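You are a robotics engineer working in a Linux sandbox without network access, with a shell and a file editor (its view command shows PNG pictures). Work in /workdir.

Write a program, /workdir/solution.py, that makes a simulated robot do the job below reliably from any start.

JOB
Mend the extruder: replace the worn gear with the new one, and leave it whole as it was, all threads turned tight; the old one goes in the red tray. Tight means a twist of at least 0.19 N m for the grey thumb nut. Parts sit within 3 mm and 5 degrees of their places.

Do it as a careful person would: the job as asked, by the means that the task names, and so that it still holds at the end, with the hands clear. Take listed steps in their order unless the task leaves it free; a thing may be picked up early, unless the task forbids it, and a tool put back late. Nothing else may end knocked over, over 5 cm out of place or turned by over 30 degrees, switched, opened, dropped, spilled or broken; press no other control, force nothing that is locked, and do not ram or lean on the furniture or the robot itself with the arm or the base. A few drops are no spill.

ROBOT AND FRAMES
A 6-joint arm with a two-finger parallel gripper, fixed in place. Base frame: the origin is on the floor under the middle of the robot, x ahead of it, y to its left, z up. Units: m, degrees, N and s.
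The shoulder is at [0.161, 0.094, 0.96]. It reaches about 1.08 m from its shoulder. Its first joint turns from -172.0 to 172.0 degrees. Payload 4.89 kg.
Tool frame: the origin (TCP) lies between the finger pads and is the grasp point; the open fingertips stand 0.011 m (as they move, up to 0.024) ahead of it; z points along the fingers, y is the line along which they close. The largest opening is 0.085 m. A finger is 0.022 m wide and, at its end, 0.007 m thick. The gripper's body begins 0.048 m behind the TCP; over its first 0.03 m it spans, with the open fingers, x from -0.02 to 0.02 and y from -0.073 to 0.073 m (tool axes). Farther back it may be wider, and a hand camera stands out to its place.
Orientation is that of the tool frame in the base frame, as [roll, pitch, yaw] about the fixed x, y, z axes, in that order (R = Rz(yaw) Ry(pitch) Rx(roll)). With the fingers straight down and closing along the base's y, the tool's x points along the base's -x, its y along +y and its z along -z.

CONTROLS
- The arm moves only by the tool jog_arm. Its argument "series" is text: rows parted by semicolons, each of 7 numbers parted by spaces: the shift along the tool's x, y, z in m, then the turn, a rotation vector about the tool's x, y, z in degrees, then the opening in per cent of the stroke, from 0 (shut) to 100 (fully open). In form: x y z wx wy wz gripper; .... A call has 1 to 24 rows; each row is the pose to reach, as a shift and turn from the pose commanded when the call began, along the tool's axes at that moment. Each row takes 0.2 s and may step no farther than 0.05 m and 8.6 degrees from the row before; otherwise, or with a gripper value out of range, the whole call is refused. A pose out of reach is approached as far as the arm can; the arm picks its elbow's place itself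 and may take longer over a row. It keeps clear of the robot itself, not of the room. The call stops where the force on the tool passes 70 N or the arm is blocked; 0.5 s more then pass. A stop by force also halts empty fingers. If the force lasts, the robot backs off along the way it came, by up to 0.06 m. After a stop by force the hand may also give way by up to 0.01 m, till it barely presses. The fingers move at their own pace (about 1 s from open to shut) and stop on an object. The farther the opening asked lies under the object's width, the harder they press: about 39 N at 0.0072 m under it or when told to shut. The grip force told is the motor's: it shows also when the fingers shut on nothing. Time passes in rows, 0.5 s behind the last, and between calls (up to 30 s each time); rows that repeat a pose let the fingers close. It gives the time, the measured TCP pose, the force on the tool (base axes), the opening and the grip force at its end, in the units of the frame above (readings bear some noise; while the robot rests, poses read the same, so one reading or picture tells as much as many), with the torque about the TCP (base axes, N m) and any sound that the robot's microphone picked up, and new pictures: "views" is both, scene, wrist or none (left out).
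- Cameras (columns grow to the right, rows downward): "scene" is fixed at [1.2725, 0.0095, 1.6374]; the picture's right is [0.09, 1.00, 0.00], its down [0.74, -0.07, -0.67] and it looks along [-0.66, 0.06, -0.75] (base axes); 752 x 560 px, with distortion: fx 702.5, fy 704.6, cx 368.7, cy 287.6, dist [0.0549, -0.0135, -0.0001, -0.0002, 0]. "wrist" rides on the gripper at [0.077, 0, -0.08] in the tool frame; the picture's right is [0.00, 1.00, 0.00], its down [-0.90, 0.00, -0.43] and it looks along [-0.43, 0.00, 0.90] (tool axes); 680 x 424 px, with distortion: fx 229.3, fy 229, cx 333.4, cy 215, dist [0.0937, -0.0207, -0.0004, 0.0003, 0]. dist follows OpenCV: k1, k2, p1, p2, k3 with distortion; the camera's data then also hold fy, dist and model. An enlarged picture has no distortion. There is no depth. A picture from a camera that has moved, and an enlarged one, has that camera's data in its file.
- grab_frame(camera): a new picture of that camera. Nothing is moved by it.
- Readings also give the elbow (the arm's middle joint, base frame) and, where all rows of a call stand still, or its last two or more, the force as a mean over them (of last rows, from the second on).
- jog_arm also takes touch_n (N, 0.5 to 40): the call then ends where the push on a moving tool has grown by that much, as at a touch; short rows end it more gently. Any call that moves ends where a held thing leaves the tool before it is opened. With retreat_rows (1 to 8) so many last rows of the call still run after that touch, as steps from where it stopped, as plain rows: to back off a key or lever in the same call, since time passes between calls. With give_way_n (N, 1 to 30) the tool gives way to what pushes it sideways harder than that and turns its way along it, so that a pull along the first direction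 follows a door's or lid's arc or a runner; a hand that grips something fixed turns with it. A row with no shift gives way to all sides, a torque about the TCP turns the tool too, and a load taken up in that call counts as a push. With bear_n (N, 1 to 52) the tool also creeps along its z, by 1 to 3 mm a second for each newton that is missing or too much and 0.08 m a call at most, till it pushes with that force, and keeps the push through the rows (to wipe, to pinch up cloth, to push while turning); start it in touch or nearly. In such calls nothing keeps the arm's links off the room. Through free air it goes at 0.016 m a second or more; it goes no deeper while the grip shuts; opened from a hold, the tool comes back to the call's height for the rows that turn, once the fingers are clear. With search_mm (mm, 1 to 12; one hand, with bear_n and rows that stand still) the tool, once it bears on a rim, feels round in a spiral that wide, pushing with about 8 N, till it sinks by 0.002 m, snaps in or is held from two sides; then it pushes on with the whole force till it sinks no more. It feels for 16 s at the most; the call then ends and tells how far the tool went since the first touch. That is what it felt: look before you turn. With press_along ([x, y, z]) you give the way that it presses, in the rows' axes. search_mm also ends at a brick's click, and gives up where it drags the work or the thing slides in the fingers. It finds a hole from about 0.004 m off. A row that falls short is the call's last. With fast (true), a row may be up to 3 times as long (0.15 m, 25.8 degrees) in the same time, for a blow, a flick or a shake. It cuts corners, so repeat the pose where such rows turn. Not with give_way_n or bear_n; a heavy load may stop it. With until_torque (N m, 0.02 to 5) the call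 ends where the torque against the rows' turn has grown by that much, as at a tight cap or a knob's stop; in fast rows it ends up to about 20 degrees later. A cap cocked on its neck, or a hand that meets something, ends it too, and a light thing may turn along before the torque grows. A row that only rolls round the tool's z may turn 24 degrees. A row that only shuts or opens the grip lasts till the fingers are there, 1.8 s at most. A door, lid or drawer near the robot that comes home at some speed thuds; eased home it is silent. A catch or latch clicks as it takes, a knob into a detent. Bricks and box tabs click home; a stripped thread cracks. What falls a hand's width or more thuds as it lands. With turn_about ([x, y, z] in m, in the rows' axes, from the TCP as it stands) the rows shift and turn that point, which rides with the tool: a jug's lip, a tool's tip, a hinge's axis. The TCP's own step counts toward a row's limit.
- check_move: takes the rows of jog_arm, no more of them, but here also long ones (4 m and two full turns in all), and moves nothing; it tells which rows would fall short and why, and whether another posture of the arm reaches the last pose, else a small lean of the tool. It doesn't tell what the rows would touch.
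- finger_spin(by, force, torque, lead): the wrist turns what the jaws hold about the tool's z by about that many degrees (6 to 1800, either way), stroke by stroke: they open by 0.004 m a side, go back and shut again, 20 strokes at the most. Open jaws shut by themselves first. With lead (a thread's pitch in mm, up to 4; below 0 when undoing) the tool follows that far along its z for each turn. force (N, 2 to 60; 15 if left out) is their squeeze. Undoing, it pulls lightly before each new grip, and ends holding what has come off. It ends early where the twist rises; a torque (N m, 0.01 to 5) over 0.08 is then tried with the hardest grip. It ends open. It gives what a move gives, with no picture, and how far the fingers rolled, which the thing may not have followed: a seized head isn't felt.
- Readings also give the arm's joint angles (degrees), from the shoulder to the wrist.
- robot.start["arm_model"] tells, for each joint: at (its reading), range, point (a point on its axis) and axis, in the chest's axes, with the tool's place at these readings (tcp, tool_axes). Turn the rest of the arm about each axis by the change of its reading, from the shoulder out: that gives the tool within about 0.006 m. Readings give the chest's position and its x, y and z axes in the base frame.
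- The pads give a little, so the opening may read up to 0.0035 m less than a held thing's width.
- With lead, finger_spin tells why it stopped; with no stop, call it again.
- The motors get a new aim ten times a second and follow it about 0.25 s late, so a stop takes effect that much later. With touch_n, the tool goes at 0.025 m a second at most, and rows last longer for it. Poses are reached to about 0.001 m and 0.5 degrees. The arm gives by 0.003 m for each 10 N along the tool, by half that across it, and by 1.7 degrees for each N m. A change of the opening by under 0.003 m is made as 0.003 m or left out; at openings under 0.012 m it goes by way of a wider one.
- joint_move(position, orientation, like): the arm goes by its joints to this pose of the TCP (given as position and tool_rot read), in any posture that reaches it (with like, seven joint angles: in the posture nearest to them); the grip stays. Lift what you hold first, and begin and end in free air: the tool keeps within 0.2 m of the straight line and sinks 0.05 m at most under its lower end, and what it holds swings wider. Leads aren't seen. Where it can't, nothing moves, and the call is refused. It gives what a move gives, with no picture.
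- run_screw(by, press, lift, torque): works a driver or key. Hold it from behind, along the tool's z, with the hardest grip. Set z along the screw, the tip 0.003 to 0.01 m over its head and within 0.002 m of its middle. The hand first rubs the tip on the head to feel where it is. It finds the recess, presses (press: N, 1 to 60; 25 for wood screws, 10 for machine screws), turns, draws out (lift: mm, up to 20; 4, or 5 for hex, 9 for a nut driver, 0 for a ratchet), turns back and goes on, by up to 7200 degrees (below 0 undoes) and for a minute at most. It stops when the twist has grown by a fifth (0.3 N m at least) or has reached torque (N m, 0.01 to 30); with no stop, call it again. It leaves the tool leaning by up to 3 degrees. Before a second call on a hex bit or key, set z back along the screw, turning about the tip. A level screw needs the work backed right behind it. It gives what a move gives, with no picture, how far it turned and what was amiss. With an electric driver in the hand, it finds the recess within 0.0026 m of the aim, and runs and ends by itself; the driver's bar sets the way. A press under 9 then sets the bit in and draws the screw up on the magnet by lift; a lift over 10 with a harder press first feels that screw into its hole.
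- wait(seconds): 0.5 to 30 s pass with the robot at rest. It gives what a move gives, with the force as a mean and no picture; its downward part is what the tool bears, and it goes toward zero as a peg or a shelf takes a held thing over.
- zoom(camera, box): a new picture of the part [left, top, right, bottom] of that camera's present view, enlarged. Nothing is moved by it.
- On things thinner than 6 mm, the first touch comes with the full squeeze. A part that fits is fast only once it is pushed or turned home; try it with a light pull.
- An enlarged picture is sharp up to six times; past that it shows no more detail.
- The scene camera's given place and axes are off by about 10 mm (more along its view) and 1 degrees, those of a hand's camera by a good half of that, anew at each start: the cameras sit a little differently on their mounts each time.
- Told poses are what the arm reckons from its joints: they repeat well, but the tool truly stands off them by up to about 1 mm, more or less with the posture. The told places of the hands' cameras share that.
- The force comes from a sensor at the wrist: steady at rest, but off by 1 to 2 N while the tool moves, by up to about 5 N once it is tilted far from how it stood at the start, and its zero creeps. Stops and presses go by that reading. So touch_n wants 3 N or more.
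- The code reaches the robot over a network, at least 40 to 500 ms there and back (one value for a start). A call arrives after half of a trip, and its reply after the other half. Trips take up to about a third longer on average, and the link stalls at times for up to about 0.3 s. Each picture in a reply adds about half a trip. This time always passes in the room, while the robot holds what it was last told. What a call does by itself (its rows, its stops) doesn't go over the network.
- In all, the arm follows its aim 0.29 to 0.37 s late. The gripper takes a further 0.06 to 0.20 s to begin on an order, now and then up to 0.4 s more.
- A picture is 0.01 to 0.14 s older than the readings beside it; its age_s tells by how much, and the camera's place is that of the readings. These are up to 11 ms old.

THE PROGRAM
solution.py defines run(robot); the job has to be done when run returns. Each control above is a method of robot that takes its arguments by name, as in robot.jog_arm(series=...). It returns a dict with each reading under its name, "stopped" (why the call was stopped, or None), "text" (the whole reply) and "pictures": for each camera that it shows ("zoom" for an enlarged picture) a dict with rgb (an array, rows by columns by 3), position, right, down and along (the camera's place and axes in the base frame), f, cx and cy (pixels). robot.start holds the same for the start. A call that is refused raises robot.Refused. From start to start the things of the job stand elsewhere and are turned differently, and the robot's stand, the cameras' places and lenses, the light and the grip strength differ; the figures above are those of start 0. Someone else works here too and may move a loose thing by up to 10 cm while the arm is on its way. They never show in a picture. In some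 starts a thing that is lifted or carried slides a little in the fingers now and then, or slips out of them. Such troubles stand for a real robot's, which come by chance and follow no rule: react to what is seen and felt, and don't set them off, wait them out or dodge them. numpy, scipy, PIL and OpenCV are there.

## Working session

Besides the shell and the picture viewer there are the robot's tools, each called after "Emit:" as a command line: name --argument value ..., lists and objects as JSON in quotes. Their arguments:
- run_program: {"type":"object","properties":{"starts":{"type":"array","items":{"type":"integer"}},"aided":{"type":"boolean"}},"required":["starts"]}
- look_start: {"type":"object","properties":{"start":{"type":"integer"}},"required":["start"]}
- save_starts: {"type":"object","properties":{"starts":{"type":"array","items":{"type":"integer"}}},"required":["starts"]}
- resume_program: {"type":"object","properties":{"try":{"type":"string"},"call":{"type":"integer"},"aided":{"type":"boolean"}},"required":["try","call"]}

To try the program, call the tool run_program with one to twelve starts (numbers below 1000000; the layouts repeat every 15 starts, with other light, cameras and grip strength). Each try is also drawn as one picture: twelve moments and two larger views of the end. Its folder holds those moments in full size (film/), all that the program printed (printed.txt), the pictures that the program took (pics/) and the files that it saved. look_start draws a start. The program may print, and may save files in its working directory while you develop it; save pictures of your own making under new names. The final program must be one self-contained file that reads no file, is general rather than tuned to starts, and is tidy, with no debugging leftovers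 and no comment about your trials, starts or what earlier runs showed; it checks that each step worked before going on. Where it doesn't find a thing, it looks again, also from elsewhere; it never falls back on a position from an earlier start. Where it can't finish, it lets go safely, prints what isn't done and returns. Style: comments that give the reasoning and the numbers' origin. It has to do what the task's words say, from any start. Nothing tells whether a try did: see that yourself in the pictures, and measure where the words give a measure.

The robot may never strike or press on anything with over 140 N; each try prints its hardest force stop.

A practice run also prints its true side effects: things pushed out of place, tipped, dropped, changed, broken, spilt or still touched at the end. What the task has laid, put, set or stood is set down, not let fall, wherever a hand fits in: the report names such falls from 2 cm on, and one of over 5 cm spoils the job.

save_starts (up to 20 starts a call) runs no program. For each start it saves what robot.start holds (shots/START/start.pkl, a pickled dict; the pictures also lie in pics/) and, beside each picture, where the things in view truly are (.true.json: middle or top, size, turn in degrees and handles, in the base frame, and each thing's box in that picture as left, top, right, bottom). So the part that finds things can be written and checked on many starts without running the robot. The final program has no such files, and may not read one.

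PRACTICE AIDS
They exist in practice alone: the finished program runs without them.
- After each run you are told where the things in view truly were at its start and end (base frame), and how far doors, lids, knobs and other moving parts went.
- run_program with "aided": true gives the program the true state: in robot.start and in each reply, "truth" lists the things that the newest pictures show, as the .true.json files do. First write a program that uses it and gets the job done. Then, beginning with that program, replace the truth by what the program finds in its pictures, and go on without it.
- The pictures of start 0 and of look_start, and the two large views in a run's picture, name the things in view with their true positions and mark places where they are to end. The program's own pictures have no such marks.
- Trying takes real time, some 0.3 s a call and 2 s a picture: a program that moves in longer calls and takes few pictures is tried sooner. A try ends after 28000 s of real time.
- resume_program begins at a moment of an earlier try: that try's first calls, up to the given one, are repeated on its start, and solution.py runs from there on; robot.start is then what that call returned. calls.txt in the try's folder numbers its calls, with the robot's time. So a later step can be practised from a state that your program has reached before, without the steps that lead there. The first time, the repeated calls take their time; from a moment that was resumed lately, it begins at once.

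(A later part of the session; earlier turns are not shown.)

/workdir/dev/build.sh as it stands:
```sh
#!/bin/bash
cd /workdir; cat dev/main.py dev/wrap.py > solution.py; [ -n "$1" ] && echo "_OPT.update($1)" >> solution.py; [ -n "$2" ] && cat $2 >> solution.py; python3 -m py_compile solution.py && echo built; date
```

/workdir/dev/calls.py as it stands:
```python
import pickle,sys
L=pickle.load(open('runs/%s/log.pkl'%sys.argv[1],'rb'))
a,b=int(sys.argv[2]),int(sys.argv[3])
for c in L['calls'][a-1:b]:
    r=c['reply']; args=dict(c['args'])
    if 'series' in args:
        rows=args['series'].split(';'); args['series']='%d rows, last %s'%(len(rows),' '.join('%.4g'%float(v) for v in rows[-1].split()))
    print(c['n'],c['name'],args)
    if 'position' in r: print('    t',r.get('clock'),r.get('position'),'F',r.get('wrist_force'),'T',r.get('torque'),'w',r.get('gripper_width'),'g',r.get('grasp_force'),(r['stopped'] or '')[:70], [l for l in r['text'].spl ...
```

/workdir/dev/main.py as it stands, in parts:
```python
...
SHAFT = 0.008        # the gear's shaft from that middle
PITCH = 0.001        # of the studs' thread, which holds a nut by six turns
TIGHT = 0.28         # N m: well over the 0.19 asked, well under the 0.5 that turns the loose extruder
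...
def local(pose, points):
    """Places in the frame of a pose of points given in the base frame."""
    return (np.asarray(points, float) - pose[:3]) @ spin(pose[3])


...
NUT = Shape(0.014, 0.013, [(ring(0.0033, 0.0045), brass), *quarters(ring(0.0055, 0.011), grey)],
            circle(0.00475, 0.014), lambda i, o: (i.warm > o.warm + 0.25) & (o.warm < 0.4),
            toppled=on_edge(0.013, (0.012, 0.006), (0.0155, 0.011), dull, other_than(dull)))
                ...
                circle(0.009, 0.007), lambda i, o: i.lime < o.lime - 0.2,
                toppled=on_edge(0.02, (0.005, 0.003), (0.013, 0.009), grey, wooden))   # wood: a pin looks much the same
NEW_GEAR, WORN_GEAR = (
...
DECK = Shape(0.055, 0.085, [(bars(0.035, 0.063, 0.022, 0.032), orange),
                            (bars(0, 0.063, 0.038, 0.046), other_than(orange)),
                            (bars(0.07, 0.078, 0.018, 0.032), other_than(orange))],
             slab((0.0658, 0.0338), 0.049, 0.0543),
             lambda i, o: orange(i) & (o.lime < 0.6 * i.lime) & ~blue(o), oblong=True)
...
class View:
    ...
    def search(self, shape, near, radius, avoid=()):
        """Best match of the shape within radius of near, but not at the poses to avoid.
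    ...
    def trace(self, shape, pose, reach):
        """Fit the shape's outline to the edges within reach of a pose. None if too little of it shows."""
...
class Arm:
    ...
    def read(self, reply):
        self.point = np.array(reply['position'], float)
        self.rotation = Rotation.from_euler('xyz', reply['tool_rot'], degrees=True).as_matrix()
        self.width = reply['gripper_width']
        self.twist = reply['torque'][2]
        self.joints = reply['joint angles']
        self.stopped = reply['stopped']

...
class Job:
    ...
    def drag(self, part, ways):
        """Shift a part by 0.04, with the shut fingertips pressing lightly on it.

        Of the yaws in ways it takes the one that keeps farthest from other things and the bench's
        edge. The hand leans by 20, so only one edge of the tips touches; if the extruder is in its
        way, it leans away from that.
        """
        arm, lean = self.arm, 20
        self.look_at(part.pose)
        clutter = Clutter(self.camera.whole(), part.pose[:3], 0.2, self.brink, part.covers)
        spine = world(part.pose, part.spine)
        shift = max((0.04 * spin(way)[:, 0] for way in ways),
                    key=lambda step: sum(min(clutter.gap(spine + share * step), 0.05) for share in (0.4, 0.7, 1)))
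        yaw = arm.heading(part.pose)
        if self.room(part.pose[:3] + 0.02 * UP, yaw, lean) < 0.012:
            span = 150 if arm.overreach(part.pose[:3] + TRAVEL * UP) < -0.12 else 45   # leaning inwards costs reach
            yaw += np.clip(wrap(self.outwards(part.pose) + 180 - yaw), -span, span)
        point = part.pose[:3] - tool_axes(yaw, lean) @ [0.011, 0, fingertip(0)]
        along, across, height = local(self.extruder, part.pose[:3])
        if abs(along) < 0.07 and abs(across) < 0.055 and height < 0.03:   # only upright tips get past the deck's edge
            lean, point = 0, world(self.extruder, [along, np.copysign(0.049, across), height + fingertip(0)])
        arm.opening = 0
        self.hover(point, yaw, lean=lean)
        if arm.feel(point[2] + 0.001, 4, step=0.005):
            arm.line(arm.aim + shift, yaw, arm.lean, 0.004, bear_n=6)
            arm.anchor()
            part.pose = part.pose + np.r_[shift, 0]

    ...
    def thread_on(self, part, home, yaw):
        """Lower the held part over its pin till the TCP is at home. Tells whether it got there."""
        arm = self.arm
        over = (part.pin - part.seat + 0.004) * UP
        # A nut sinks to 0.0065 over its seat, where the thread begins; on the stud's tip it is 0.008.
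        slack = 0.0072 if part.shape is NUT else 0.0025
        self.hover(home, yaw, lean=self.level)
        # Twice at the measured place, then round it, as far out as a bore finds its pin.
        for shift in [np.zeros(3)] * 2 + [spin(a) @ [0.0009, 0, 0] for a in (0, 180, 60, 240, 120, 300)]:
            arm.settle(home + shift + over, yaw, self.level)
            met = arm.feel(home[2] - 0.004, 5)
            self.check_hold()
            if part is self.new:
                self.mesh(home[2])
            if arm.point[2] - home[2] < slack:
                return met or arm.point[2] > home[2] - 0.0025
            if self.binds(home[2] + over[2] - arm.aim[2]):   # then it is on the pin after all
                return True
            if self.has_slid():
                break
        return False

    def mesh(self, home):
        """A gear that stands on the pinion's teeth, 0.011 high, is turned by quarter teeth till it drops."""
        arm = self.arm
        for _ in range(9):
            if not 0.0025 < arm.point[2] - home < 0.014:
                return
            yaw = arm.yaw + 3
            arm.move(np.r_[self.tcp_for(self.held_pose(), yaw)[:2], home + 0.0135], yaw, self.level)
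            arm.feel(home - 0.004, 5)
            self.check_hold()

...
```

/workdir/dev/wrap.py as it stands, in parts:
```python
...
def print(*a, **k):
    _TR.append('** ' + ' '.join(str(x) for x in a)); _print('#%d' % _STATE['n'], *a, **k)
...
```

```bash
cd /workdir && F='search .*0.0070\|search .*0.0800\|clear_hand\|outwards\|> hunt\|> triang\|> measure\|< measure\|< locate'; awk '/carry_out fit bridge/{f=1} f' runs/046_start375/trace.txt | grep -v "$F" | cut -c1-190 | sed -n 23,135p | grep -v "close_look\|> sight\|has_slid  "; python3 dev/calls.py 046_start375 343 356 | cut -c1-200
```

```text
   < trace DECK [0.8203 0.0503 0.8013 -89.9866] 0.0040 -> [0.8206 0.0496 0.8013 -90.0870] q= pic#345
  > thread_on bridge [0.8208 0.0494 0.9129] 90.0271  [#345 t=658]
   < settle [0.8208 0.0494 0.9329] 90.0271 0.0000 -> None miss=[0.7149 0.0193 0.2989]
   < feel 0.9089 5 -> True p=[0.8211 0.0495 0.9169] tw=0.01 w=0.0280 j6=-96 stopped in row 11: the force on the tool changed b
   > binds 0.0160  [#352 t=669]
    < feel 0.9329 8 0.0030 -> False p=[0.8210 0.0496 0.9328] tw=0.01 w=0.0280 j6=-96 
   < binds  -> False
     < trace BRIDGE [0.8207 0.0498 0.9082 269.9857] 0.0040 -> [0.8208 0.0498 0.9082 269.8432] q= pic#354
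   < settle [0.8208 0.0494 0.9329] 90.0271 0.0000 -> None miss=[0.2149 0.2193 -0.0011]
   < feel 0.9089 5 -> True p=[0.8210 0.0496 0.9163] tw=0.01 w=0.0280 j6=-97 stopped in row 12: the force on the tool changed b
   > binds 0.0166  [#356 t=676]
    < feel 0.9329 8 0.0030 -> False p=[0.8209 0.0495 0.9324] tw=0.01 w=0.0280 j6=-97 
   < binds  -> False
     < trace BRIDGE [0.8207 0.0498 0.9078 269.8437] 0.0040 -> [0.8207 0.0497 0.9078 269.8952] q= pic#358
   < settle [0.8217 0.0494 0.9329] 90.0271 0.0000 -> None miss=[0.1149 -0.0807 -0.4011]
   < feel 0.9089 5 -> True p=[0.8214 0.0493 0.9307] tw=0.01 w=0.0280 j6=-97 stopped in row 4: the force on the tool changed by
   > binds 0.0022  [#360 t=682]
    < feel 0.9329 8 0.0030 -> False p=[0.8222 0.0492 0.9325] tw=0.00 w=0.0280 j6=-97 
   < binds  -> False
     < trace BRIDGE [0.8220 0.0494 0.9079 269.8948] 0.0040 -> [0.8220 0.0493 0.9079 269.8998] q= pic#362
   < settle [0.8199 0.0494 0.9329] 90.0271 0.0000 -> None miss=[0.4149 0.7193 0.0989]
   < feel 0.9089 5 -> True p=[0.8204 0.0499 0.9163] tw=0.02 w=0.0280 j6=-96 stopped in row 12: the force on the tool changed b
   > binds 0.0166  [#368 t=693]
    < feel 0.9329 8 0.0030 -> False p=[0.8205 0.0499 0.9326] tw=0.00 w=0.0280 j6=-96 
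   < binds  -> False
     < trace BRIDGE [0.8202 0.0500 0.9080 269.9002] 0.0040 -> [0.8203 0.0501 0.9080 269.9310] q= pic#370
   < settle [0.8212 0.0502 0.9329] 90.0271 0.0000 -> None miss=[0.2649 0.3399 0.3989]
   < feel 0.9089 5 -> True p=[0.8214 0.0506 0.9211] tw=-0.01 w=0.0280 j6=-96 stopped in row 9: the force on the tool changed by
   > binds 0.0118  [#374 t=702]
    < feel 0.9329 8 0.0030 -> False p=[0.8223 0.0501 0.9325] tw=0.02 w=0.0280 j6=-96 
   < binds  -> False
     < trace BRIDGE [0.8221 0.0503 0.9079 269.9306] 0.0040 -> [0.8221 0.0503 0.9079 269.8943] q= pic#376
   < settle [0.8203 0.0486 0.9329] 90.0271 0.0000 -> None miss=[0.6649 0.1988 -0.2011]
   < feel 0.9089 5 -> True p=[0.8211 0.0493 0.9164] tw=0.01 w=0.0280 j6=-97 stopped in row 12: the force on the tool changed b
   > binds 0.0165  [#382 t=713]
    < feel 0.9329 8 0.0030 -> False p=[0.8210 0.0494 0.9328] tw=-0.01 w=0.0280 j6=-97 
   < binds  -> False
     < trace BRIDGE [0.8207 0.0496 0.9082 269.8947] 0.0040 -> [0.8208 0.0496 0.9082 269.9036] q= pic#384
   < settle [0.8203 0.0502 0.9329] 90.0271 0.0000 -> None miss=[0.7649 0.3399 -0.4011]
   < feel 0.9089 5 -> True p=[0.8210 0.0503 0.9163] tw=0.03 w=0.0280 j6=-96 stopped in row 12: the force on the tool changed b
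   > binds 0.0166  [#390 t=725]
    < feel 0.9329 8 0.0030 -> False p=[0.8210 0.0502 0.9327] tw=0.01 w=0.0280 j6=-96 
   < binds  -> False
     < trace BRIDGE [0.8208 0.0504 0.9081 269.9036] 0.0040 -> [0.8208 0.0503 0.9081 269.8885] q= pic#392
   < settle [0.8212 0.0486 0.9329] 90.0271 0.0000 -> None miss=[0.3649 0.5988 -0.4011]
   < feel 0.9089 5 -> True p=[0.8213 0.0492 0.9213] tw=0.01 w=0.0280 j6=-97 stopped in row 9: the force on the tool changed by
   > binds 0.0116  [#398 t=737]
    < feel 0.9329 8 0.0030 -> False p=[0.8219 0.0491 0.9327] tw=0.02 w=0.0280 j6=-97 
   < binds  -> False
     < trace BRIDGE [0.8217 0.0492 0.9081 269.8882] 0.0040 -> [0.8217 0.0493 0.9081 269.8942] q= pic#400
  < thread_on  -> False
  > free_spot bridge  [#400 t=739]
   < best_grip bridge [0.6966 -0.1224 0.8013 -90.0870] view -> (89.9130,0)
  < free_spot  -> [0.6966 -0.1224 0.8013 89.9130]
  > set_down [0.6966 -0.1224 0.8013 89.9130]  [#403 t=744]
   !! #404 heard: thud | stopped in row 8: the held thing left the tool; the commanded pose is now the measured one
** bridge: it slipped out of the fingers
   !! #405 heard: thud
 < hunt  -> None pose=[0.6965 -0.1215 0.8013 0.0000] seated=False
 > fit bridge  [#418 t=784]
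  > take bridge  [#418 t=784]
   > pick_up bridge  [#418 t=784]
    > locate bridge BRIDGE [0.6965 -0.1215 0.8013 0.0000] ()  [#418 t=784]
      < search BRIDGE [0.6965 -0.1215 0.8013 0.0000] 0.0500 () -> ([0.7183 -0.0785 0.8013 -75.0000],0.0000) pic#420
      < search BRIDGE [0.6965 -0.1215 0.8013 0.0000] 0.0500 () -> ([0.6492 -0.1343 0.8013 -5.0000],0.0000) pic#422
     < search BRIDGE [0.6965 -0.1215 0.8013 0.0000] 0.4000 () -> ([0.7189 0.2435 0.8013 50.0000],0.2284) pic#424
     < search BRIDGE [0.6965 -0.1215 0.8013 0.0000] 0.5000 () -> ([0.7198 0.2684 0.8013 -85.0000],0.3216) pic#425
      < search BRIDGE [0.7198 0.2684 0.8013 -85.0000] 0.0500 () -> ([0.7097 0.2609 0.8013 -85.0000],0.3243) pic#427
      < search BRIDGE [0.7198 0.2684 0.8013 -85.0000] 0.0500 () -> ([0.7123 0.2609 0.8013 -85.0000],0.3143) pic#429
     < search BRIDGE [0.6965 -0.1215 0.8013 0.0000] 0.5000 ([0.7198 0.2684 0.8013 -85.0000]) -> ([0.7384 0.2684 0.8013 85.0000],0.3045) pic#425
      < search BRIDGE [0.7384 0.2684 0.8013 85.0000] 0.0500 () -> ([0.7097 0.2609 0.8013 -85.0000],0.3243) pic#431
      < search BRIDGE [0.7384 0.2684 0.8013 85.0000] 0.0500 () -> ([0.7229 0.2555 0.8013 55.0000],0.3250) pic#433
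     < search BRIDGE [0.6965 -0.2815 0.8013 0.0000] 0.4000 ([0.7198 0.2684 0.8013 -85.0000],[0.7384 0.2684 0.8013 85.0000]) -> ([1.0615 -0.4185 0.8013 -10.0000],0.6577) pic#435
      < search BRIDGE [1.0615 -0.4185 0.8013 -10.0000] 0.0500 () -> ([1.0248 -0.4287 0.8013 25.0000],0.7328) pic#437
      < trace BRIDGE [1.0248 -0.4287 0.8013 25.0000] 0.0095 -> None q= pic#437
      < search BRIDGE [1.0615 -0.4185 0.8013 -10.0000] 0.0500 () -> ([1.0195 -0.4260 0.8013 30.0000],0.6344) pic#439
      < trace BRIDGE [1.0195 -0.4260 0.8013 30.0000] 0.0095 -> None q= pic#439
     < search BRIDGE [0.6965 -0.2815 0.8013 0.0000] 0.4000 ([0.7198 0.2684 0.8013 -85.0000],[0.7384 0.2684 0.8013 85.0000],[1.0615 -0.4185 0.8013 -10.0000]) -> ([0.9925 -0.5221 0.8013 -55.00
      < search BRIDGE [0.9925 -0.5221 0.8013 -55.0000] 0.0500 () -> ([0.9850 -0.5084 0.8013 -75.0000],0.7483) pic#441
      < trace BRIDGE [0.9850 -0.5084 0.8013 -75.0000] 0.0095 -> None q= pic#441
343 jog_arm {'series': '2 rows, last -0.01508 -0.006113 0 -0 0 -13.88 0'}
    t 657.7 [0.8209, 0.0502, 0.9606] F [-0.5, -0.1, -1.0] T [0.03, -0.07, 0.01] w 0.028 g 37.8  []
344 zoom {'camera': 'wrist', 'box': [116, 116, 535, 377]}
345 zoom {'camera': 'wrist', 'box': [189, 108, 469, 282]}
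346 jog_arm {'series': '1 rows, last 0.000644 -0.000359 -0 0 -0 0.07258 0'}
    t 660.0 [0.8215, 0.0493, 0.9614] F [-0.4, -0.3, -1.3] T [0.05, -0.04, 0.01] w 0.028 g 38.7  []
347 jog_arm {'series': '1 rows, last 0 0 0.02836 0 0 0 0'}
    t 661.2 [0.8214, 0.0494, 0.9329] F [-0.5, -0.1, -1.0] T [0.04, -0.07, 0.02] w 0.028 g 38.8  []
348 jog_arm {'series': '1 rows, last -0 0 -0.004 0 0 0 0'}
    t 662.5 [0.8216, 0.0493, 0.9371] F [0.1, 0.1, -1.4] T [0.0, 0.02, 0.02] w 0.028 g 39.0  []
349 jog_arm {'series': '1 rows, last 0 0 0.004 0 0 0 0'}
    t 663.6 [0.8214, 0.0495, 0.9325] F [-0.3, -0.4, -1.0] T [0.07, -0.04, 0.01] w 0.028 g 38.9  []
350 jog_arm {'series': '1 rows, last -0 0 -0.004 0 0 0 0'}
    t 664.9 [0.8218, 0.0495, 0.9369] F [-0.4, 0.1, -1.1] T [0.02, -0.05, 0.01] w 0.028 g 38.5  []
351 jog_arm {'series': '1 rows, last 0 0 0.004 0 0 0 0'}
    t 666.1 [0.8215, 0.0494, 0.9332] F [-0.1, 0.2, -1.2] T [-0.02, 0.0, 0.01] w 0.028 g 38.7  []
352 jog_arm {'series': '13 rows, last 0 0 0.024 0 0 0 0', 'touch_n': 5}
    t 669.1 [0.8211, 0.0495, 0.9169] F [0.2, -0.2, -0.5] T [0.06, 0.02, 0.01] w 0.028 g 38.3 stopped in row 11: the force on the tool changed by as much as was ask []
353 jog_arm {'series': '6 rows, last -0 0 -0.016 0 0 0 0', 'touch_n': 8}
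    t 671.2 [0.821, 0.0496, 0.9328] F [-0.3, 0.0, -1.4] T [0.0, -0.02, 0.01] w 0.028 g 38.6  []
354 zoom {'camera': 'wrist', 'box': [117, 116, 535, 377]}
355 jog_arm {'series': '1 rows, last 0 0 0 0 0 0 0'}
    t 673.0 [0.821, 0.0496, 0.9329] F [-0.2, -0.1, -1.7] T [0.03, -0.03, 0.0] w 0.028 g 38.7  []
356 jog_arm {'series': '13 rows, last 0 0 0.024 0 0 0 0', 'touch_n': 5}
    t 676.4 [0.821, 0.0496, 0.9163] F [-0.2, -0.1, 0.0] T [0.05, -0.04, 0.01] w 0.028 g 39.2 stopped in row 12: the force on the tool changed by as much as was ask []
```

```bash
cd /workdir && ls runs/046_start371; cat > dev/t_stop.py <<'EOF'
import glob,re,collections
import numpy as np
R=collections.defaultdict(list)
for f in sorted(glob.glob('runs/*/trace.txt')):
    if int(f.split('/')[1][:3])<25: continue
    cur=None
    for l in open(f):
        m=re.search(r'> thread_on (.*?) \[(.*?)\]',l)
        if m: cur=[m.group(1),float(m.group(2).split()[2]),[]]; continue
        if cur:
            m=re.search(r'< feel \S+ 5 -> (\w+) p=\[(.*?)\]',l)
            if m: cur[2].append(round((float(m.group(2).split()[2])-cur[1])*1000,1))
            if '< thread_on' in l or l.startswith('** ') :
                R[cur[0].split()[-1]].append((f.split('/')[1],cur[2],l.strip()[-14:])); cur=None
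for k,v in R.items():
    ok=[x[1][-1] for x in v if x[2].endswith('True')]
    print(k,len(v),'final',np.percentile(ok,[0,5,50,95,100]))
    for x in v:
        if (k=='bridge' and len(x[1])>1) or not x[2].endswith('True'): print('   ',x)
EOF
python3 dev/t_stop.py; grep -l "worn gear: it slipped" runs/*/printed.txt | while read f; do grep -q "DROP discard" $f || echo $f; done
```

```text
calls.txt
film
film.png
log.pkl
pics
printed.txt
solution.py
trace.txt
nut 116 final [0.2 0.5 6.4 6.7 7.1]
bearing 57 final [-0.4 -0.2  0.   0.3  0.3]
    ('031_start166', [12.6, 13.2, 13.7, 12.6, 13.8, 12.8, 12.6, 13.8], 'd_on  -> False')
gear 58 final [-0.8  -0.42 -0.1   0.4   1.1 ]
    ('046_start370', [30.3, 30.4, 30.4, 30.5, 30.4, 30.4, 30.5, 30.6], 'd_on  -> False')
bridge 53 final [0.2 0.3 0.5 0.8 2.1]
    ('038_start300', [3.6, 3.6, 3.6, 3.7, 3.8, 3.7, 3.6, 3.5], 'd_on  -> False')
    ('046_start375', [4.0, 3.4, 17.8, 3.4, 8.2, 3.5, 3.4, 8.4], 'd_on  -> False')
```

```bash
cd /workdir && python3 - <<'EOF'
s=open('dev/main.py').read()
def rep(a,b,n=1):
    global s
    assert s.count(a)==n,(a,s.count(a))
    s=s.replace(a,b)
rep('''        # A nut sinks to 0.0065 over its seat, where the thread begins; on the stud's tip it is 0.008.
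        slack = 0.0072 if part.shape is NUT else 0.0025
''','''        # A nut sinks to 0.0065 over its seat, where the thread begins; on the stud's tip it is 0.008.
        slack = 0.0072 if part.shape is NUT else SEATED
''')
rep("if not 0.0025 < arm.point[2] - home < 0.014:","if not SEATED < arm.point[2] - home < 0.014:")
rep('''PITCH = 0.001        # of''','''SEATED = 0.0045      # leeway for a part that hangs low in the fingers; a bridge on the shaft's tip is 0.0052 high
PITCH = 0.001        # of''')
open('dev/main.py','w').write(s)
EOF
awk 'length>120{print FILENAME": "FNR": "length}' dev/main.py; python3 -m pyflakes dev/main.py 2>&1 | head; cp dev/main.py solution.py; cp dev/main.py dev/main_v8.py; python3 -m py_compile solution.py && wc -l solution.py; grep -n "open(\|pickle\|truth\|quality" solution.py
```

```text
python3.13: No module named pyflakes
1322 solution.py
```

```bash
cd /workdir && python3 - <<'EOF'
s=open('dev/main.py').read()
def rep(a,b,n=1):
    global s
    assert s.count(a)==n,(a,s.count(a))
    s=s.replace(a,b)
rep('''        along, across, height = local(self.extruder, part.pose[:3])
        if abs(along) < 0.07 and abs(across) < 0.055 and height < 0.03:   # only upright tips get past the deck's edge
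''','''        # Within a finger's width of the deck's edge (0.034 out), only upright tips 0.015 beyond it get down.
        along, across, height = local(self.extruder, part.pose[:3])
        if abs(along) < 0.07 and abs(across) < 0.055 and height < 0.03:
''')
rep("# wood: a pin looks much the same","# only the wood tells it from a pin")
open('dev/main.py','w').write(s)
import ast
t=ast.parse(s)
names={n.id for n in ast.walk(t) if isinstance(n,ast.Name) and isinstance(n.ctx,ast.Load)}|{n.attr for n in ast.walk(t) if isinstance(n,ast.Attribute)}
defs={n.name for n in ast.walk(t) if isinstance(n,(ast.FunctionDef,ast.ClassDef))}|{n.id for n in ast.walk(t) if isinstance(n,ast.Name) and isinstance(n.ctx,ast.Store)}
print('unused:',sorted(d for d in defs-names if not d.startswith('_')))
EOF
awk 'length>120{print FILENAME": "FNR": "length}' dev/main.py; cp dev/main.py solution.py; cp dev/main.py dev/main_v8.py; python3 -m py_compile solution.py; sed -n '/^def on_edge/,/^# The extruder is measured/p' solution.py; grep -n -i "start\b\|trial\|run \|debug" solution.py | grep "#\|\"\"\""; md5sum solution.py
```

```text
unused: ['run']
dev/main.py: 195: 122
def on_edge(face, inner, outer, colour, around):
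    """A part on its edge, with its axis along v: a bar whose half sizes lie between inner and outer."""
    return Shape(face, outer[0] + 0.005,
                 [(bars(0, inner[0], 0, inner[1]), colour), (bars(outer[0], outer[0] + 0.004, 0, inner[1]), around),
                  *quarters(bars(inner[0] / 2, inner[0], outer[1], outer[1] + 0.006), around)], oblong=True)


# The fine fits use the nut's brass insert, the bearing's red seal and the gears' bore.
NUT = Shape(0.014, 0.013, [(ring(0.0033, 0.0045), brass), *quarters(ring(0.0055, 0.011), grey)],
            circle(0.00475, 0.014), lambda i, o: (i.warm > o.warm + 0.25) & (o.warm < 0.4),
            toppled=on_edge(0.013, (0.012, 0.006), (0.0155, 0.011), dull, other_than(dull)))
BEARING = Shape(0.007, 0.012, [(ring(0.0066, 0.0085), red), (ring(0, 0.0055), other_than(red)),
                               (ring(0.0097, 0.011), other_than(red))],
                circle(0.009, 0.007), lambda i, o: i.lime < o.lime - 0.2,
                toppled=on_edge(0.02, (0.005, 0.003), (0.013, 0.009), grey, wooden))   # only the wood tells it from a pin
NEW_GEAR, WORN_GEAR = (
    Shape(0.011, 0.04, [(ring(0.008, 0.024), colour), (ring(0.033, 0.04), other_than(colour))],
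          circle(0.0042, 0.022), lambda i, o: i.light < o.light - 0.12,
          toppled=on_edge(0.04, (0.026, 0.004), (0.033, 0.014), colour, other_than(colour)))
    for colour in (green, pale))
# Glare can turn the bridge's ends grey, and the nuts cover them.
BRIDGE = Shape(0.008, 0.085, [(bars(0, 0.038, 0.005, 0.012), blue),
                              (bars(0.04, 0.066, 0.005, 0.011), lambda t: blue(t) | grey(t)),
                              (bars(0, 0.066, 0.02, 0.026), other_than(blue)),
                              (bars(0.073, 0.08, 0, 0.014), other_than(blue))],
               bridge_outline, lambda i, o: blue(i) & (~blue(o) | (o.light < i.light - 0.4)), oblong=True,
               toppled=on_edge(0.024, (0.06, 0.003), (0.074, 0.01), blue, other_than(blue)))
# The extruder is measured by its orange deck, whose edges show at every stage of the job.
1077:        """Open, swing the wrist back to the start of a stroke in the given sense, and shut again."""
1102:        """Start the nut that stands on its stud, run it down and tighten it."""
5cf9c967ef2bb71fa1aaf4e567f0b400  solution.py
```

Emit:
run_program --starts '[1500,1501,1502,1503,1504,1505,1506,1507]' --aided false

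```text
start 1500: the program ran to its end; ended at 760 s after 391 calls; force stops 0; side effects: none; picture: runs/047_start1500/film.png
truly, at the start (base frame, m): new gear middle [0.785, -0.1, 0.811], turned -34.0 degrees; ball bearing middle [0.82, 0.042, 0.884], turned -90.0 degrees; blue bridge middle [0.82, 0.05, 0.891], turned -90.0 degrees; grey thumb nut middle [0.82, 0.104, 0.902], turned -90.0 degrees; grey thumb nut middle [0.82, -0.004, 0.902], turned -90.0 degrees; worn gear middle [0.82, 0.042, 0.869], turned -90.0 degrees; tray top [0.79, -0.245, 0.804], turned -90.0 degrees; extruder middle [0.82, 0.05, 0.851], turned -90.0 degrees
truly, at the end (base frame, m): new gear middle [0.823, 0.042, 0.869], turned -62.0 degrees; blue bridge middle [0.822, 0.049, 0.891], turned -89.0 degrees; grey thumb nut middle [0.821, 0.103, 0.902], turned 45.0 degrees; grey thumb nut middle [0.823, -0.005, 0.902], turned 45.0 degrees; worn gear middle [0.79, -0.246, 0.815], turned -93.0 degrees; tray top [0.79, -0.245, 0.804], turned -90.0 degrees; extruder middle [0.822, 0.049, 0.851], turned -89.0 degrees; red tray middle [0.79, -0.245, 0.81], turned -90.0 degrees; grey printed cover middle [0.975, 0.11, 0.815], turned -90.0 degrees; sanding block middle [0.99, -0.05, 0.815], turned -75.0 degrees
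truly, parts that move: brass insert of the orange mount slides from 0 (shut) to 10 (open) mm: 0 at the start, 0 to 0 on the way, 0 at the end; kitchen scale tare button slides from 0 (shut) to 2 (open) mm: -0 at the start, -0 to -0 on the way, -0 at the end; brass insert of the blue mount slides from 0 (shut) to 10 (open) mm: 0 at the start, 0 to 0 on the way, 0 at the end
second thumb nut: tight at 0.34 N m
first thumb nut: tight at 0.36 N m
The new gear is in, both nuts are tight and the worn gear lies in the tray.

start 1501: the program ran to its end; ended at 683 s after 390 calls; force stops 0; side effects: none; picture: runs/047_start1501/film.png
truly, at the start (base frame, m): new gear middle [0.994, -0.259, 0.811], turned 173.0 degrees; blue bridge middle [0.92, -0.05, 0.891], turned -90.0 degrees; grey thumb nut middle [0.92, 0.004, 0.902], turned -90.0 degrees; grey thumb nut middle [0.92, -0.104, 0.902], turned -90.0 degrees; worn gear middle [0.92, -0.058, 0.869], turned -90.0 degrees; tray top [0.89, -0.345, 0.804], turned -90.0 degrees
truly, at the end (base frame, m): new gear middle [0.92, -0.058, 0.869], turned 162.0 degrees; blue bridge middle [0.921, -0.049, 0.891], turned -90.0 degrees; grey thumb nut middle [0.92, 0.004, 0.902], turned 48.0 degrees; grey thumb nut middle [0.921, -0.104, 0.902], turned 48.0 degrees; worn gear middle [0.888, -0.344, 0.815], turned -82.0 degrees; tray top [0.89, -0.345, 0.804], turned -90.0 degrees; extruder middle [0.921, -0.05, 0.851], turned -90.0 degrees; red tray middle [0.89, -0.345, 0.81], turned -90.0 degrees; grey printed cover middle [1.075, 0.01, 0.815], turned -90.0 degrees; sanding block middle [1.09, -0.15, 0.815], turned -75.0 degrees
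truly, parts that move: brass insert of the orange mount slides from 0 (shut) to 10 (open) mm: 0 at the start, 0 to 0 on the way, 0 at the end; brass insert of the blue mount slides from 0 (shut) to 10 (open) mm: 0 at the start, 0 to 0 on the way, 0 at the end; kitchen scale tare button slides from 0 (shut) to 2 (open) mm: -0 at the start, -0 to -0 on the way, -0 at the end
second thumb nut: tight at 0.36 N m
first thumb nut: tight at 0.34 N m
The new gear is in, both nuts are tight and the worn gear lies in the tray.

start 1502: the program ran to its end; ended at 779 s after 400 calls; force stops 0; side effects: none; picture: runs/047_start1502/film.png
truly, at the start (base frame, m): new gear middle [0.766, -0.126, 0.811], turned -56.0 degrees; blue bridge middle [0.77, 0.05, 0.891], turned -90.0 degrees; grey thumb nut middle [0.77, 0.104, 0.902], turned -90.0 degrees; grey thumb nut middle [0.77, -0.004, 0.902], turned -90.0 degrees; worn gear middle [0.77, 0.042, 0.869], turned -90.0 degrees; tray top [0.74, -0.245, 0.804], turned -90.0 degrees; extruder leaflet middle [0.742, 0.31, 0.8], turned -93.0 degrees
truly, at the end (base frame, m): new gear middle [0.772, 0.042, 0.869], turned -37.0 degrees; blue bridge middle [0.772, 0.05, 0.891], turned -90.0 degrees; grey thumb nut middle [0.771, 0.104, 0.902], turned 41.0 degrees; grey thumb nut middle [0.772, -0.004, 0.902], turned 39.0 degrees; worn gear middle [0.739, -0.246, 0.815], turned -95.0 degrees; tray top [0.74, -0.245, 0.804], turned -90.0 degrees; extruder middle [0.772, 0.05, 0.851], turned -90.0 degrees; red tray middle [0.74, -0.245, 0.81], turned -90.0 degrees; grey printed cover middle [0.925, 0.11, 0.815], turned -90.0 degrees; sanding block middle [0.94, -0.05, 0.815], turned -75.0 degrees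; extruder leaflet middle [0.742, 0.31, 0.8], turned -93.0 degrees
truly, parts that move: brass insert of the orange mount slides from 0 (shut) to 10 (open) mm: 0 at the start, 0 to 0 on the way, 0 at the end; brass insert of the blue mount slides from 0 (shut) to 10 (open) mm: 0 at the start, 0 to 0 on the way, 0 at the end; kitchen scale tare button slides from 0 (shut) to 2 (open) mm: -0 at the start, -0 to -0 on the way, -0 at the end
second thumb nut: tight at 0.35 N m
first thumb nut: tight at 0.35 N m
The new gear is in, both nuts are tight and the worn gear lies in the tray.

start 1503: the program ran to its end; ended at 894 s after 398 calls; force stops 0; side effects: none; picture: runs/047_start1503/film.png
truly, at the start (base frame, m): new gear middle [0.78, -0.29, 0.811], turned 104.0 degrees; blue bridge middle [0.82, -0.1, 0.891], turned -90.0 degrees; grey thumb nut middle [0.82, -0.046, 0.902], turned -90.0 degrees; grey thumb nut middle [0.82, -0.154, 0.902], turned -90.0 degrees; worn gear middle [0.82, -0.108, 0.869], turned -90.0 degrees; tray top [0.79, -0.395, 0.804], turned -90.0 degrees
truly, at the end (base frame, m): new gear middle [0.822, -0.109, 0.869], turned 122.0 degrees; ball bearing middle [0.822, -0.109, 0.884], turned -88.0 degrees; blue bridge middle [0.822, -0.1, 0.891], turned -90.0 degrees; grey thumb nut middle [0.822, -0.047, 0.902], turned 44.0 degrees; grey thumb nut middle [0.822, -0.155, 0.902], turned 44.0 degrees; worn gear middle [0.794, -0.4, 0.815], turned -88.0 degrees; tray top [0.79, -0.395, 0.804], turned -90.0 degrees; extruder middle [0.822, -0.101, 0.851], turned -90.0 degrees; grey printed cover middle [0.975, -0.04, 0.815], turned -90.0 degrees; red tray middle [0.79, -0.395, 0.81], turned -90.0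 degrees; sanding block middle [0.99, -0.2, 0.815], turned -75.0 degrees; extruder leaflet middle [0.797, 0.18, 0.8], turned -92.0 degrees
truly, parts that move: brass insert of the orange mount slides from 0 (shut) to 10 (open) mm: 0 at the start, 0 to 0 on the way, 0 at the end; brass insert of the blue mount slides from 0 (shut) to 10 (open) mm: 0 at the start, 0 to 0 on the way, 0 at the end; kitchen scale tare button slides from 0 (shut) to 2 (open) mm: -0 at the start, -0 to -0 on the way, -0 at the end
second thumb nut: tight at 0.40 N m
first thumb nut: tight at 0.45 N m
The new gear is in, both nuts are tight and the worn gear lies in the tray.

start 1504: the program ran to its end; ended at 712 s after 387 calls; force stops 0; side effects: none; picture: runs/047_start1504/film.png
truly, at the start (base frame, m): new gear middle [0.904, 0.149, 0.811], turned 43.0 degrees; ball bearing middle [0.87, -0.008, 0.884], turned -90.0 degrees; blue bridge middle [0.87, 0.0, 0.891], turned -90.0 degrees; grey thumb nut middle [0.87, 0.054, 0.902], turned -90.0 degrees; grey thumb nut middle [0.87, -0.054, 0.902], turned -90.0 degrees; worn gear middle [0.87, -0.008, 0.869], turned -90.0 degrees; tray top [0.803, -0.161, 0.804], turned -85.0 degrees
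truly, at the end (base frame, m): new gear middle [0.873, -0.01, 0.869], turned 97.0 degrees; blue bridge middle [0.872, -0.002, 0.891], turned -90.0 degrees; grey thumb nut middle [0.872, 0.053, 0.902], turned 40.0 degrees; grey thumb nut middle [0.873, -0.055, 0.902], turned 58.0 degrees; worn gear middle [0.802, -0.161, 0.815], turned -87.0 degrees; tray top [0.803, -0.161, 0.804], turned -85.0 degrees; extruder middle [0.872, -0.001, 0.851], turned -89.0 degrees; red tray middle [0.803, -0.161, 0.81], turned -85.0 degrees; grey printed cover middle [1.025, 0.06, 0.815], turned -90.0 degrees; sanding block middle [1.04, -0.1, 0.815], turned -75.0 degrees
truly, parts that move: kitchen scale tare button slides from 0 (shut) to 2 (open) mm: -0 at the start, -0 to -0 on the way, -0 at the end; brass insert of the orange mount slides from 0 (shut) to 10 (open) mm: 0 at the start, 0 to 0 on the way, 0 at the end
second thumb nut: tight at 0.41 N m
first thumb nut: tight at 0.37 N m
The new gear is in, both nuts are tight and the worn gear lies in the tray.

start 1505: the program ran to its end; ended at 668 s after 379 calls; force stops 0; side effects: none; picture: runs/047_start1505/film.png
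truly, at the start (base frame, m): new gear middle [0.841, -0.196, 0.811], turned -35.0 degrees; ball bearing middle [0.82, -0.058, 0.884], turned -90.0 degrees; blue bridge middle [0.82, -0.05, 0.891], turned -90.0 degrees; grey thumb nut middle [0.82, 0.004, 0.902], turned -90.0 degrees; grey thumb nut middle [0.82, -0.104, 0.902], turned -90.0 degrees; worn gear middle [0.82, -0.058, 0.869], turned -90.0 degrees; tray top [0.79, -0.345, 0.804], turned -90.0 degrees; extruder middle [0.82, -0.05, 0.851], turned -90.0 degrees
truly, at the end (base frame, m): new gear middle [0.82, -0.058, 0.869], turned -78.0 degrees; blue bridge middle [0.82, -0.05, 0.891], turned -90.0 degrees; grey thumb nut middle [0.82, 0.004, 0.902], turned 60.0 degrees; grey thumb nut middle [0.82, -0.104, 0.902], turned 55.0 degrees; worn gear middle [0.795, -0.341, 0.815], turned -85.0 degrees; tray top [0.79, -0.345, 0.804], turned -90.0 degrees; extruder middle [0.82, -0.05, 0.851], turned -90.0 degrees; red tray middle [0.79, -0.345, 0.81], turned -90.0 degrees; grey printed cover middle [0.975, 0.01, 0.815], turned -90.0 degrees; sanding block middle [0.99, -0.15, 0.815], turned -75.0 degrees
truly, parts that move: brass insert of the orange mount slides from 0 (shut) to 10 (open) mm: 0 at the start, 0 to 0 on the way, 0 at the end; kitchen scale tare button slides from 0 (shut) to 2 (open) mm: -0 at the start, -0 to -0 on the way, -0 at the end; brass insert of the blue mount slides from 0 (shut) to 10 (open) mm: 0 at the start, 0 to 0 on the way, 0 at the end
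second thumb nut: tight at 0.37 N m
first thumb nut: tight at 0.39 N m
The new gear is in, both nuts are tight and the worn gear lies in the tray.

start 1506: the program ran to its end; ended at 747 s after 386 calls; force stops 0; side effects: none; picture: runs/047_start1506/film.png
truly, at the start (base frame, m): new gear middle [0.764, -0.165, 0.811], turned -117.0 degrees; ball bearing middle [0.82, -0.008, 0.884], turned -90.0 degrees; blue bridge middle [0.82, 0.0, 0.891], turned -90.0 degrees; grey thumb nut middle [0.82, 0.054, 0.902], turned -90.0 degrees; grey thumb nut middle [0.82, -0.054, 0.902], turned -90.0 degrees; worn gear middle [0.82, -0.008, 0.869], turned -90.0 degrees; tray top [0.79, -0.295, 0.804], turned -90.0 degrees; extruder middle [0.82, 0.0, 0.851], turned -90.0 degrees; red tray middle [0.79, -0.295, 0.81], turned -90.0 degrees
truly, at the end (base frame, m): new gear middle [0.82, -0.008, 0.869], turned -104.0 degrees; blue bridge middle [0.82, 0.0, 0.891], turned -90.0 degrees; grey thumb nut middle [0.82, 0.054, 0.902], turned 43.0 degrees; grey thumb nut middle [0.82, -0.054, 0.902], turned 41.0 degrees; worn gear middle [0.783, -0.29, 0.815], turned -89.0 degrees; tray top [0.79, -0.295, 0.804], turned -90.0 degrees; extruder middle [0.82, 0.0, 0.851], turned -90.0 degrees; red tray middle [0.79, -0.295, 0.81], turned -90.0 degrees; grey printed cover middle [0.975, 0.06, 0.815], turned -90.0 degrees; sanding block middle [0.99, -0.1, 0.815], turned -75.0 degrees; extruder leaflet middle [0.78, 0.279, 0.8], turned -94.0 degrees
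truly, parts that move: brass insert of the orange mount slides from 0 (shut) to 10 (open) mm: 0 at the start, 0 to 0 on the way, 0 at the end; kitchen scale tare button slides from 0 (shut) to 2 (open) mm: -0 at the start, -0 to -0 on the way, -0 at the end; brass insert of the blue mount slides from 0 (shut) to 10 (open) mm: 0 at the start, 0 to 0 on the way, 0 at the end
second thumb nut: tight at 0.33 N m
first thumb nut: tight at 0.41 N m
The new gear is in, both nuts are tight and the worn gear lies in the tray.

start 1507: the program ran to its end; ended at 719 s after 377 calls; force stops 0; side effects: none; picture: runs/047_start1507/film.png
truly, at the start (base frame, m): new gear middle [0.95, -0.254, 0.811], turned 155.0 degrees; ball bearing middle [0.87, 0.042, 0.884], turned -90.0 degrees; blue bridge middle [0.87, 0.05, 0.891], turned -90.0 degrees; grey thumb nut middle [0.87, 0.104, 0.902], turned -90.0 degrees; grey thumb nut middle [0.87, -0.004, 0.902], turned -90.0 degrees; worn gear middle [0.87, 0.042, 0.869], turned -90.0 degrees; tray top [0.819, -0.14, 0.804], turned -99.0 degrees
truly, at the end (base frame, m): new gear middle [0.87, 0.042, 0.869], turned 177.0 degrees; blue bridge middle [0.87, 0.051, 0.891], turned -90.0 degrees; grey thumb nut middle [0.87, 0.104, 0.902], turned 41.0 degrees; grey thumb nut middle [0.87, -0.004, 0.902], turned 44.0 degrees; worn gear middle [0.818, -0.141, 0.815], turned -86.0 degrees; tray top [0.819, -0.14, 0.804], turned -99.0 degrees; extruder middle [0.87, 0.05, 0.851], turned -90.0 degrees; red tray middle [0.819, -0.14, 0.81], turned -99.0 degrees; grey printed cover middle [1.025, 0.11, 0.815], turned -90.0 degrees; sanding block middle [1.04, -0.05, 0.815], turned -75.0 degrees
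truly, parts that move: brass insert of the orange mount slides from 0 (shut) to 10 (open) mm: 0 at the start, 0 to 0 on the way, 0 at the end; kitchen scale tare button slides from 0 (shut) to 2 (open) mm: -0 at the start, -0 to -0 on the way, -0 at the end
second thumb nut: tight at 0.31 N m
first thumb nut: tight at 0.34 N m
The new gear is in, both nuts are tight and the worn gear lies in the tray.
```

```bash
cd /workdir && cat > dev/t_shift.py <<'EOF'
import glob,re
import numpy as np
np.set_printoptions(precision=1,suppress=True,linewidth=200)
A=[]
for f in sorted(glob.glob('runs/03[6-9]*/trace.txt')):
    seq=[];step=-1
    for l in open(f):
        if '> carry_out' in l: step+=1
        m=re.search(r'trace DECK \[(.*?)\] .* -> \[(.*?)\]',l)
        if m and step>=0 and len(seq)==step: seq.append([float(v) for v in m.group(2).split()])
    if len(seq)==10:
        s=np.array(seq); d=(s-s[0])[:,:2]*1000; A.append(d)
        if np.hypot(*d[-1])>1.5: print(f.split('/')[1],'x',d[1:,0],'y',d[1:,1])
A=np.array(A); D=np.diff(A,axis=1)
print(len(A),'mean step x',D[...,0].mean(0),'sd',D[...,0].std(0)); print('mean step y',D[...,1].mean(0),'sd',D[...,1].std(0)); print(np.sort(np.hypot(*A[:,-1].T)))
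EOF
python3 dev/t_shift.py
```

```text
036_start210 x [0.3 0.4 0.3 0.2 0.2 0.5 0.  1.  1.4] y [0.3 0.  0.1 0.  0.2 0.1 0.  0.  0.6]
26 mean step x [ 0.1 -0.   0.  -0.2  0.   0.   0.   0.2  0.1] sd [0.4 0.3 0.3 0.2 0.2 0.3 0.4 0.4 0.4]
mean step y [ 0.1 -0.1  0.   0.1  0.1 -0.  -0.2  0.2  0.2] sd [0.3 0.2 0.2 0.2 0.2 0.3 0.3 0.4 0.3]
[0.  0.1 0.2 0.2 0.2 0.2 0.2 0.3 0.4 0.4 0.6 0.6 0.6 0.7 0.7 0.7 0.8 0.9 0.9 1.1 1.2 1.2 1.3 1.3 1.5 1.5]
```

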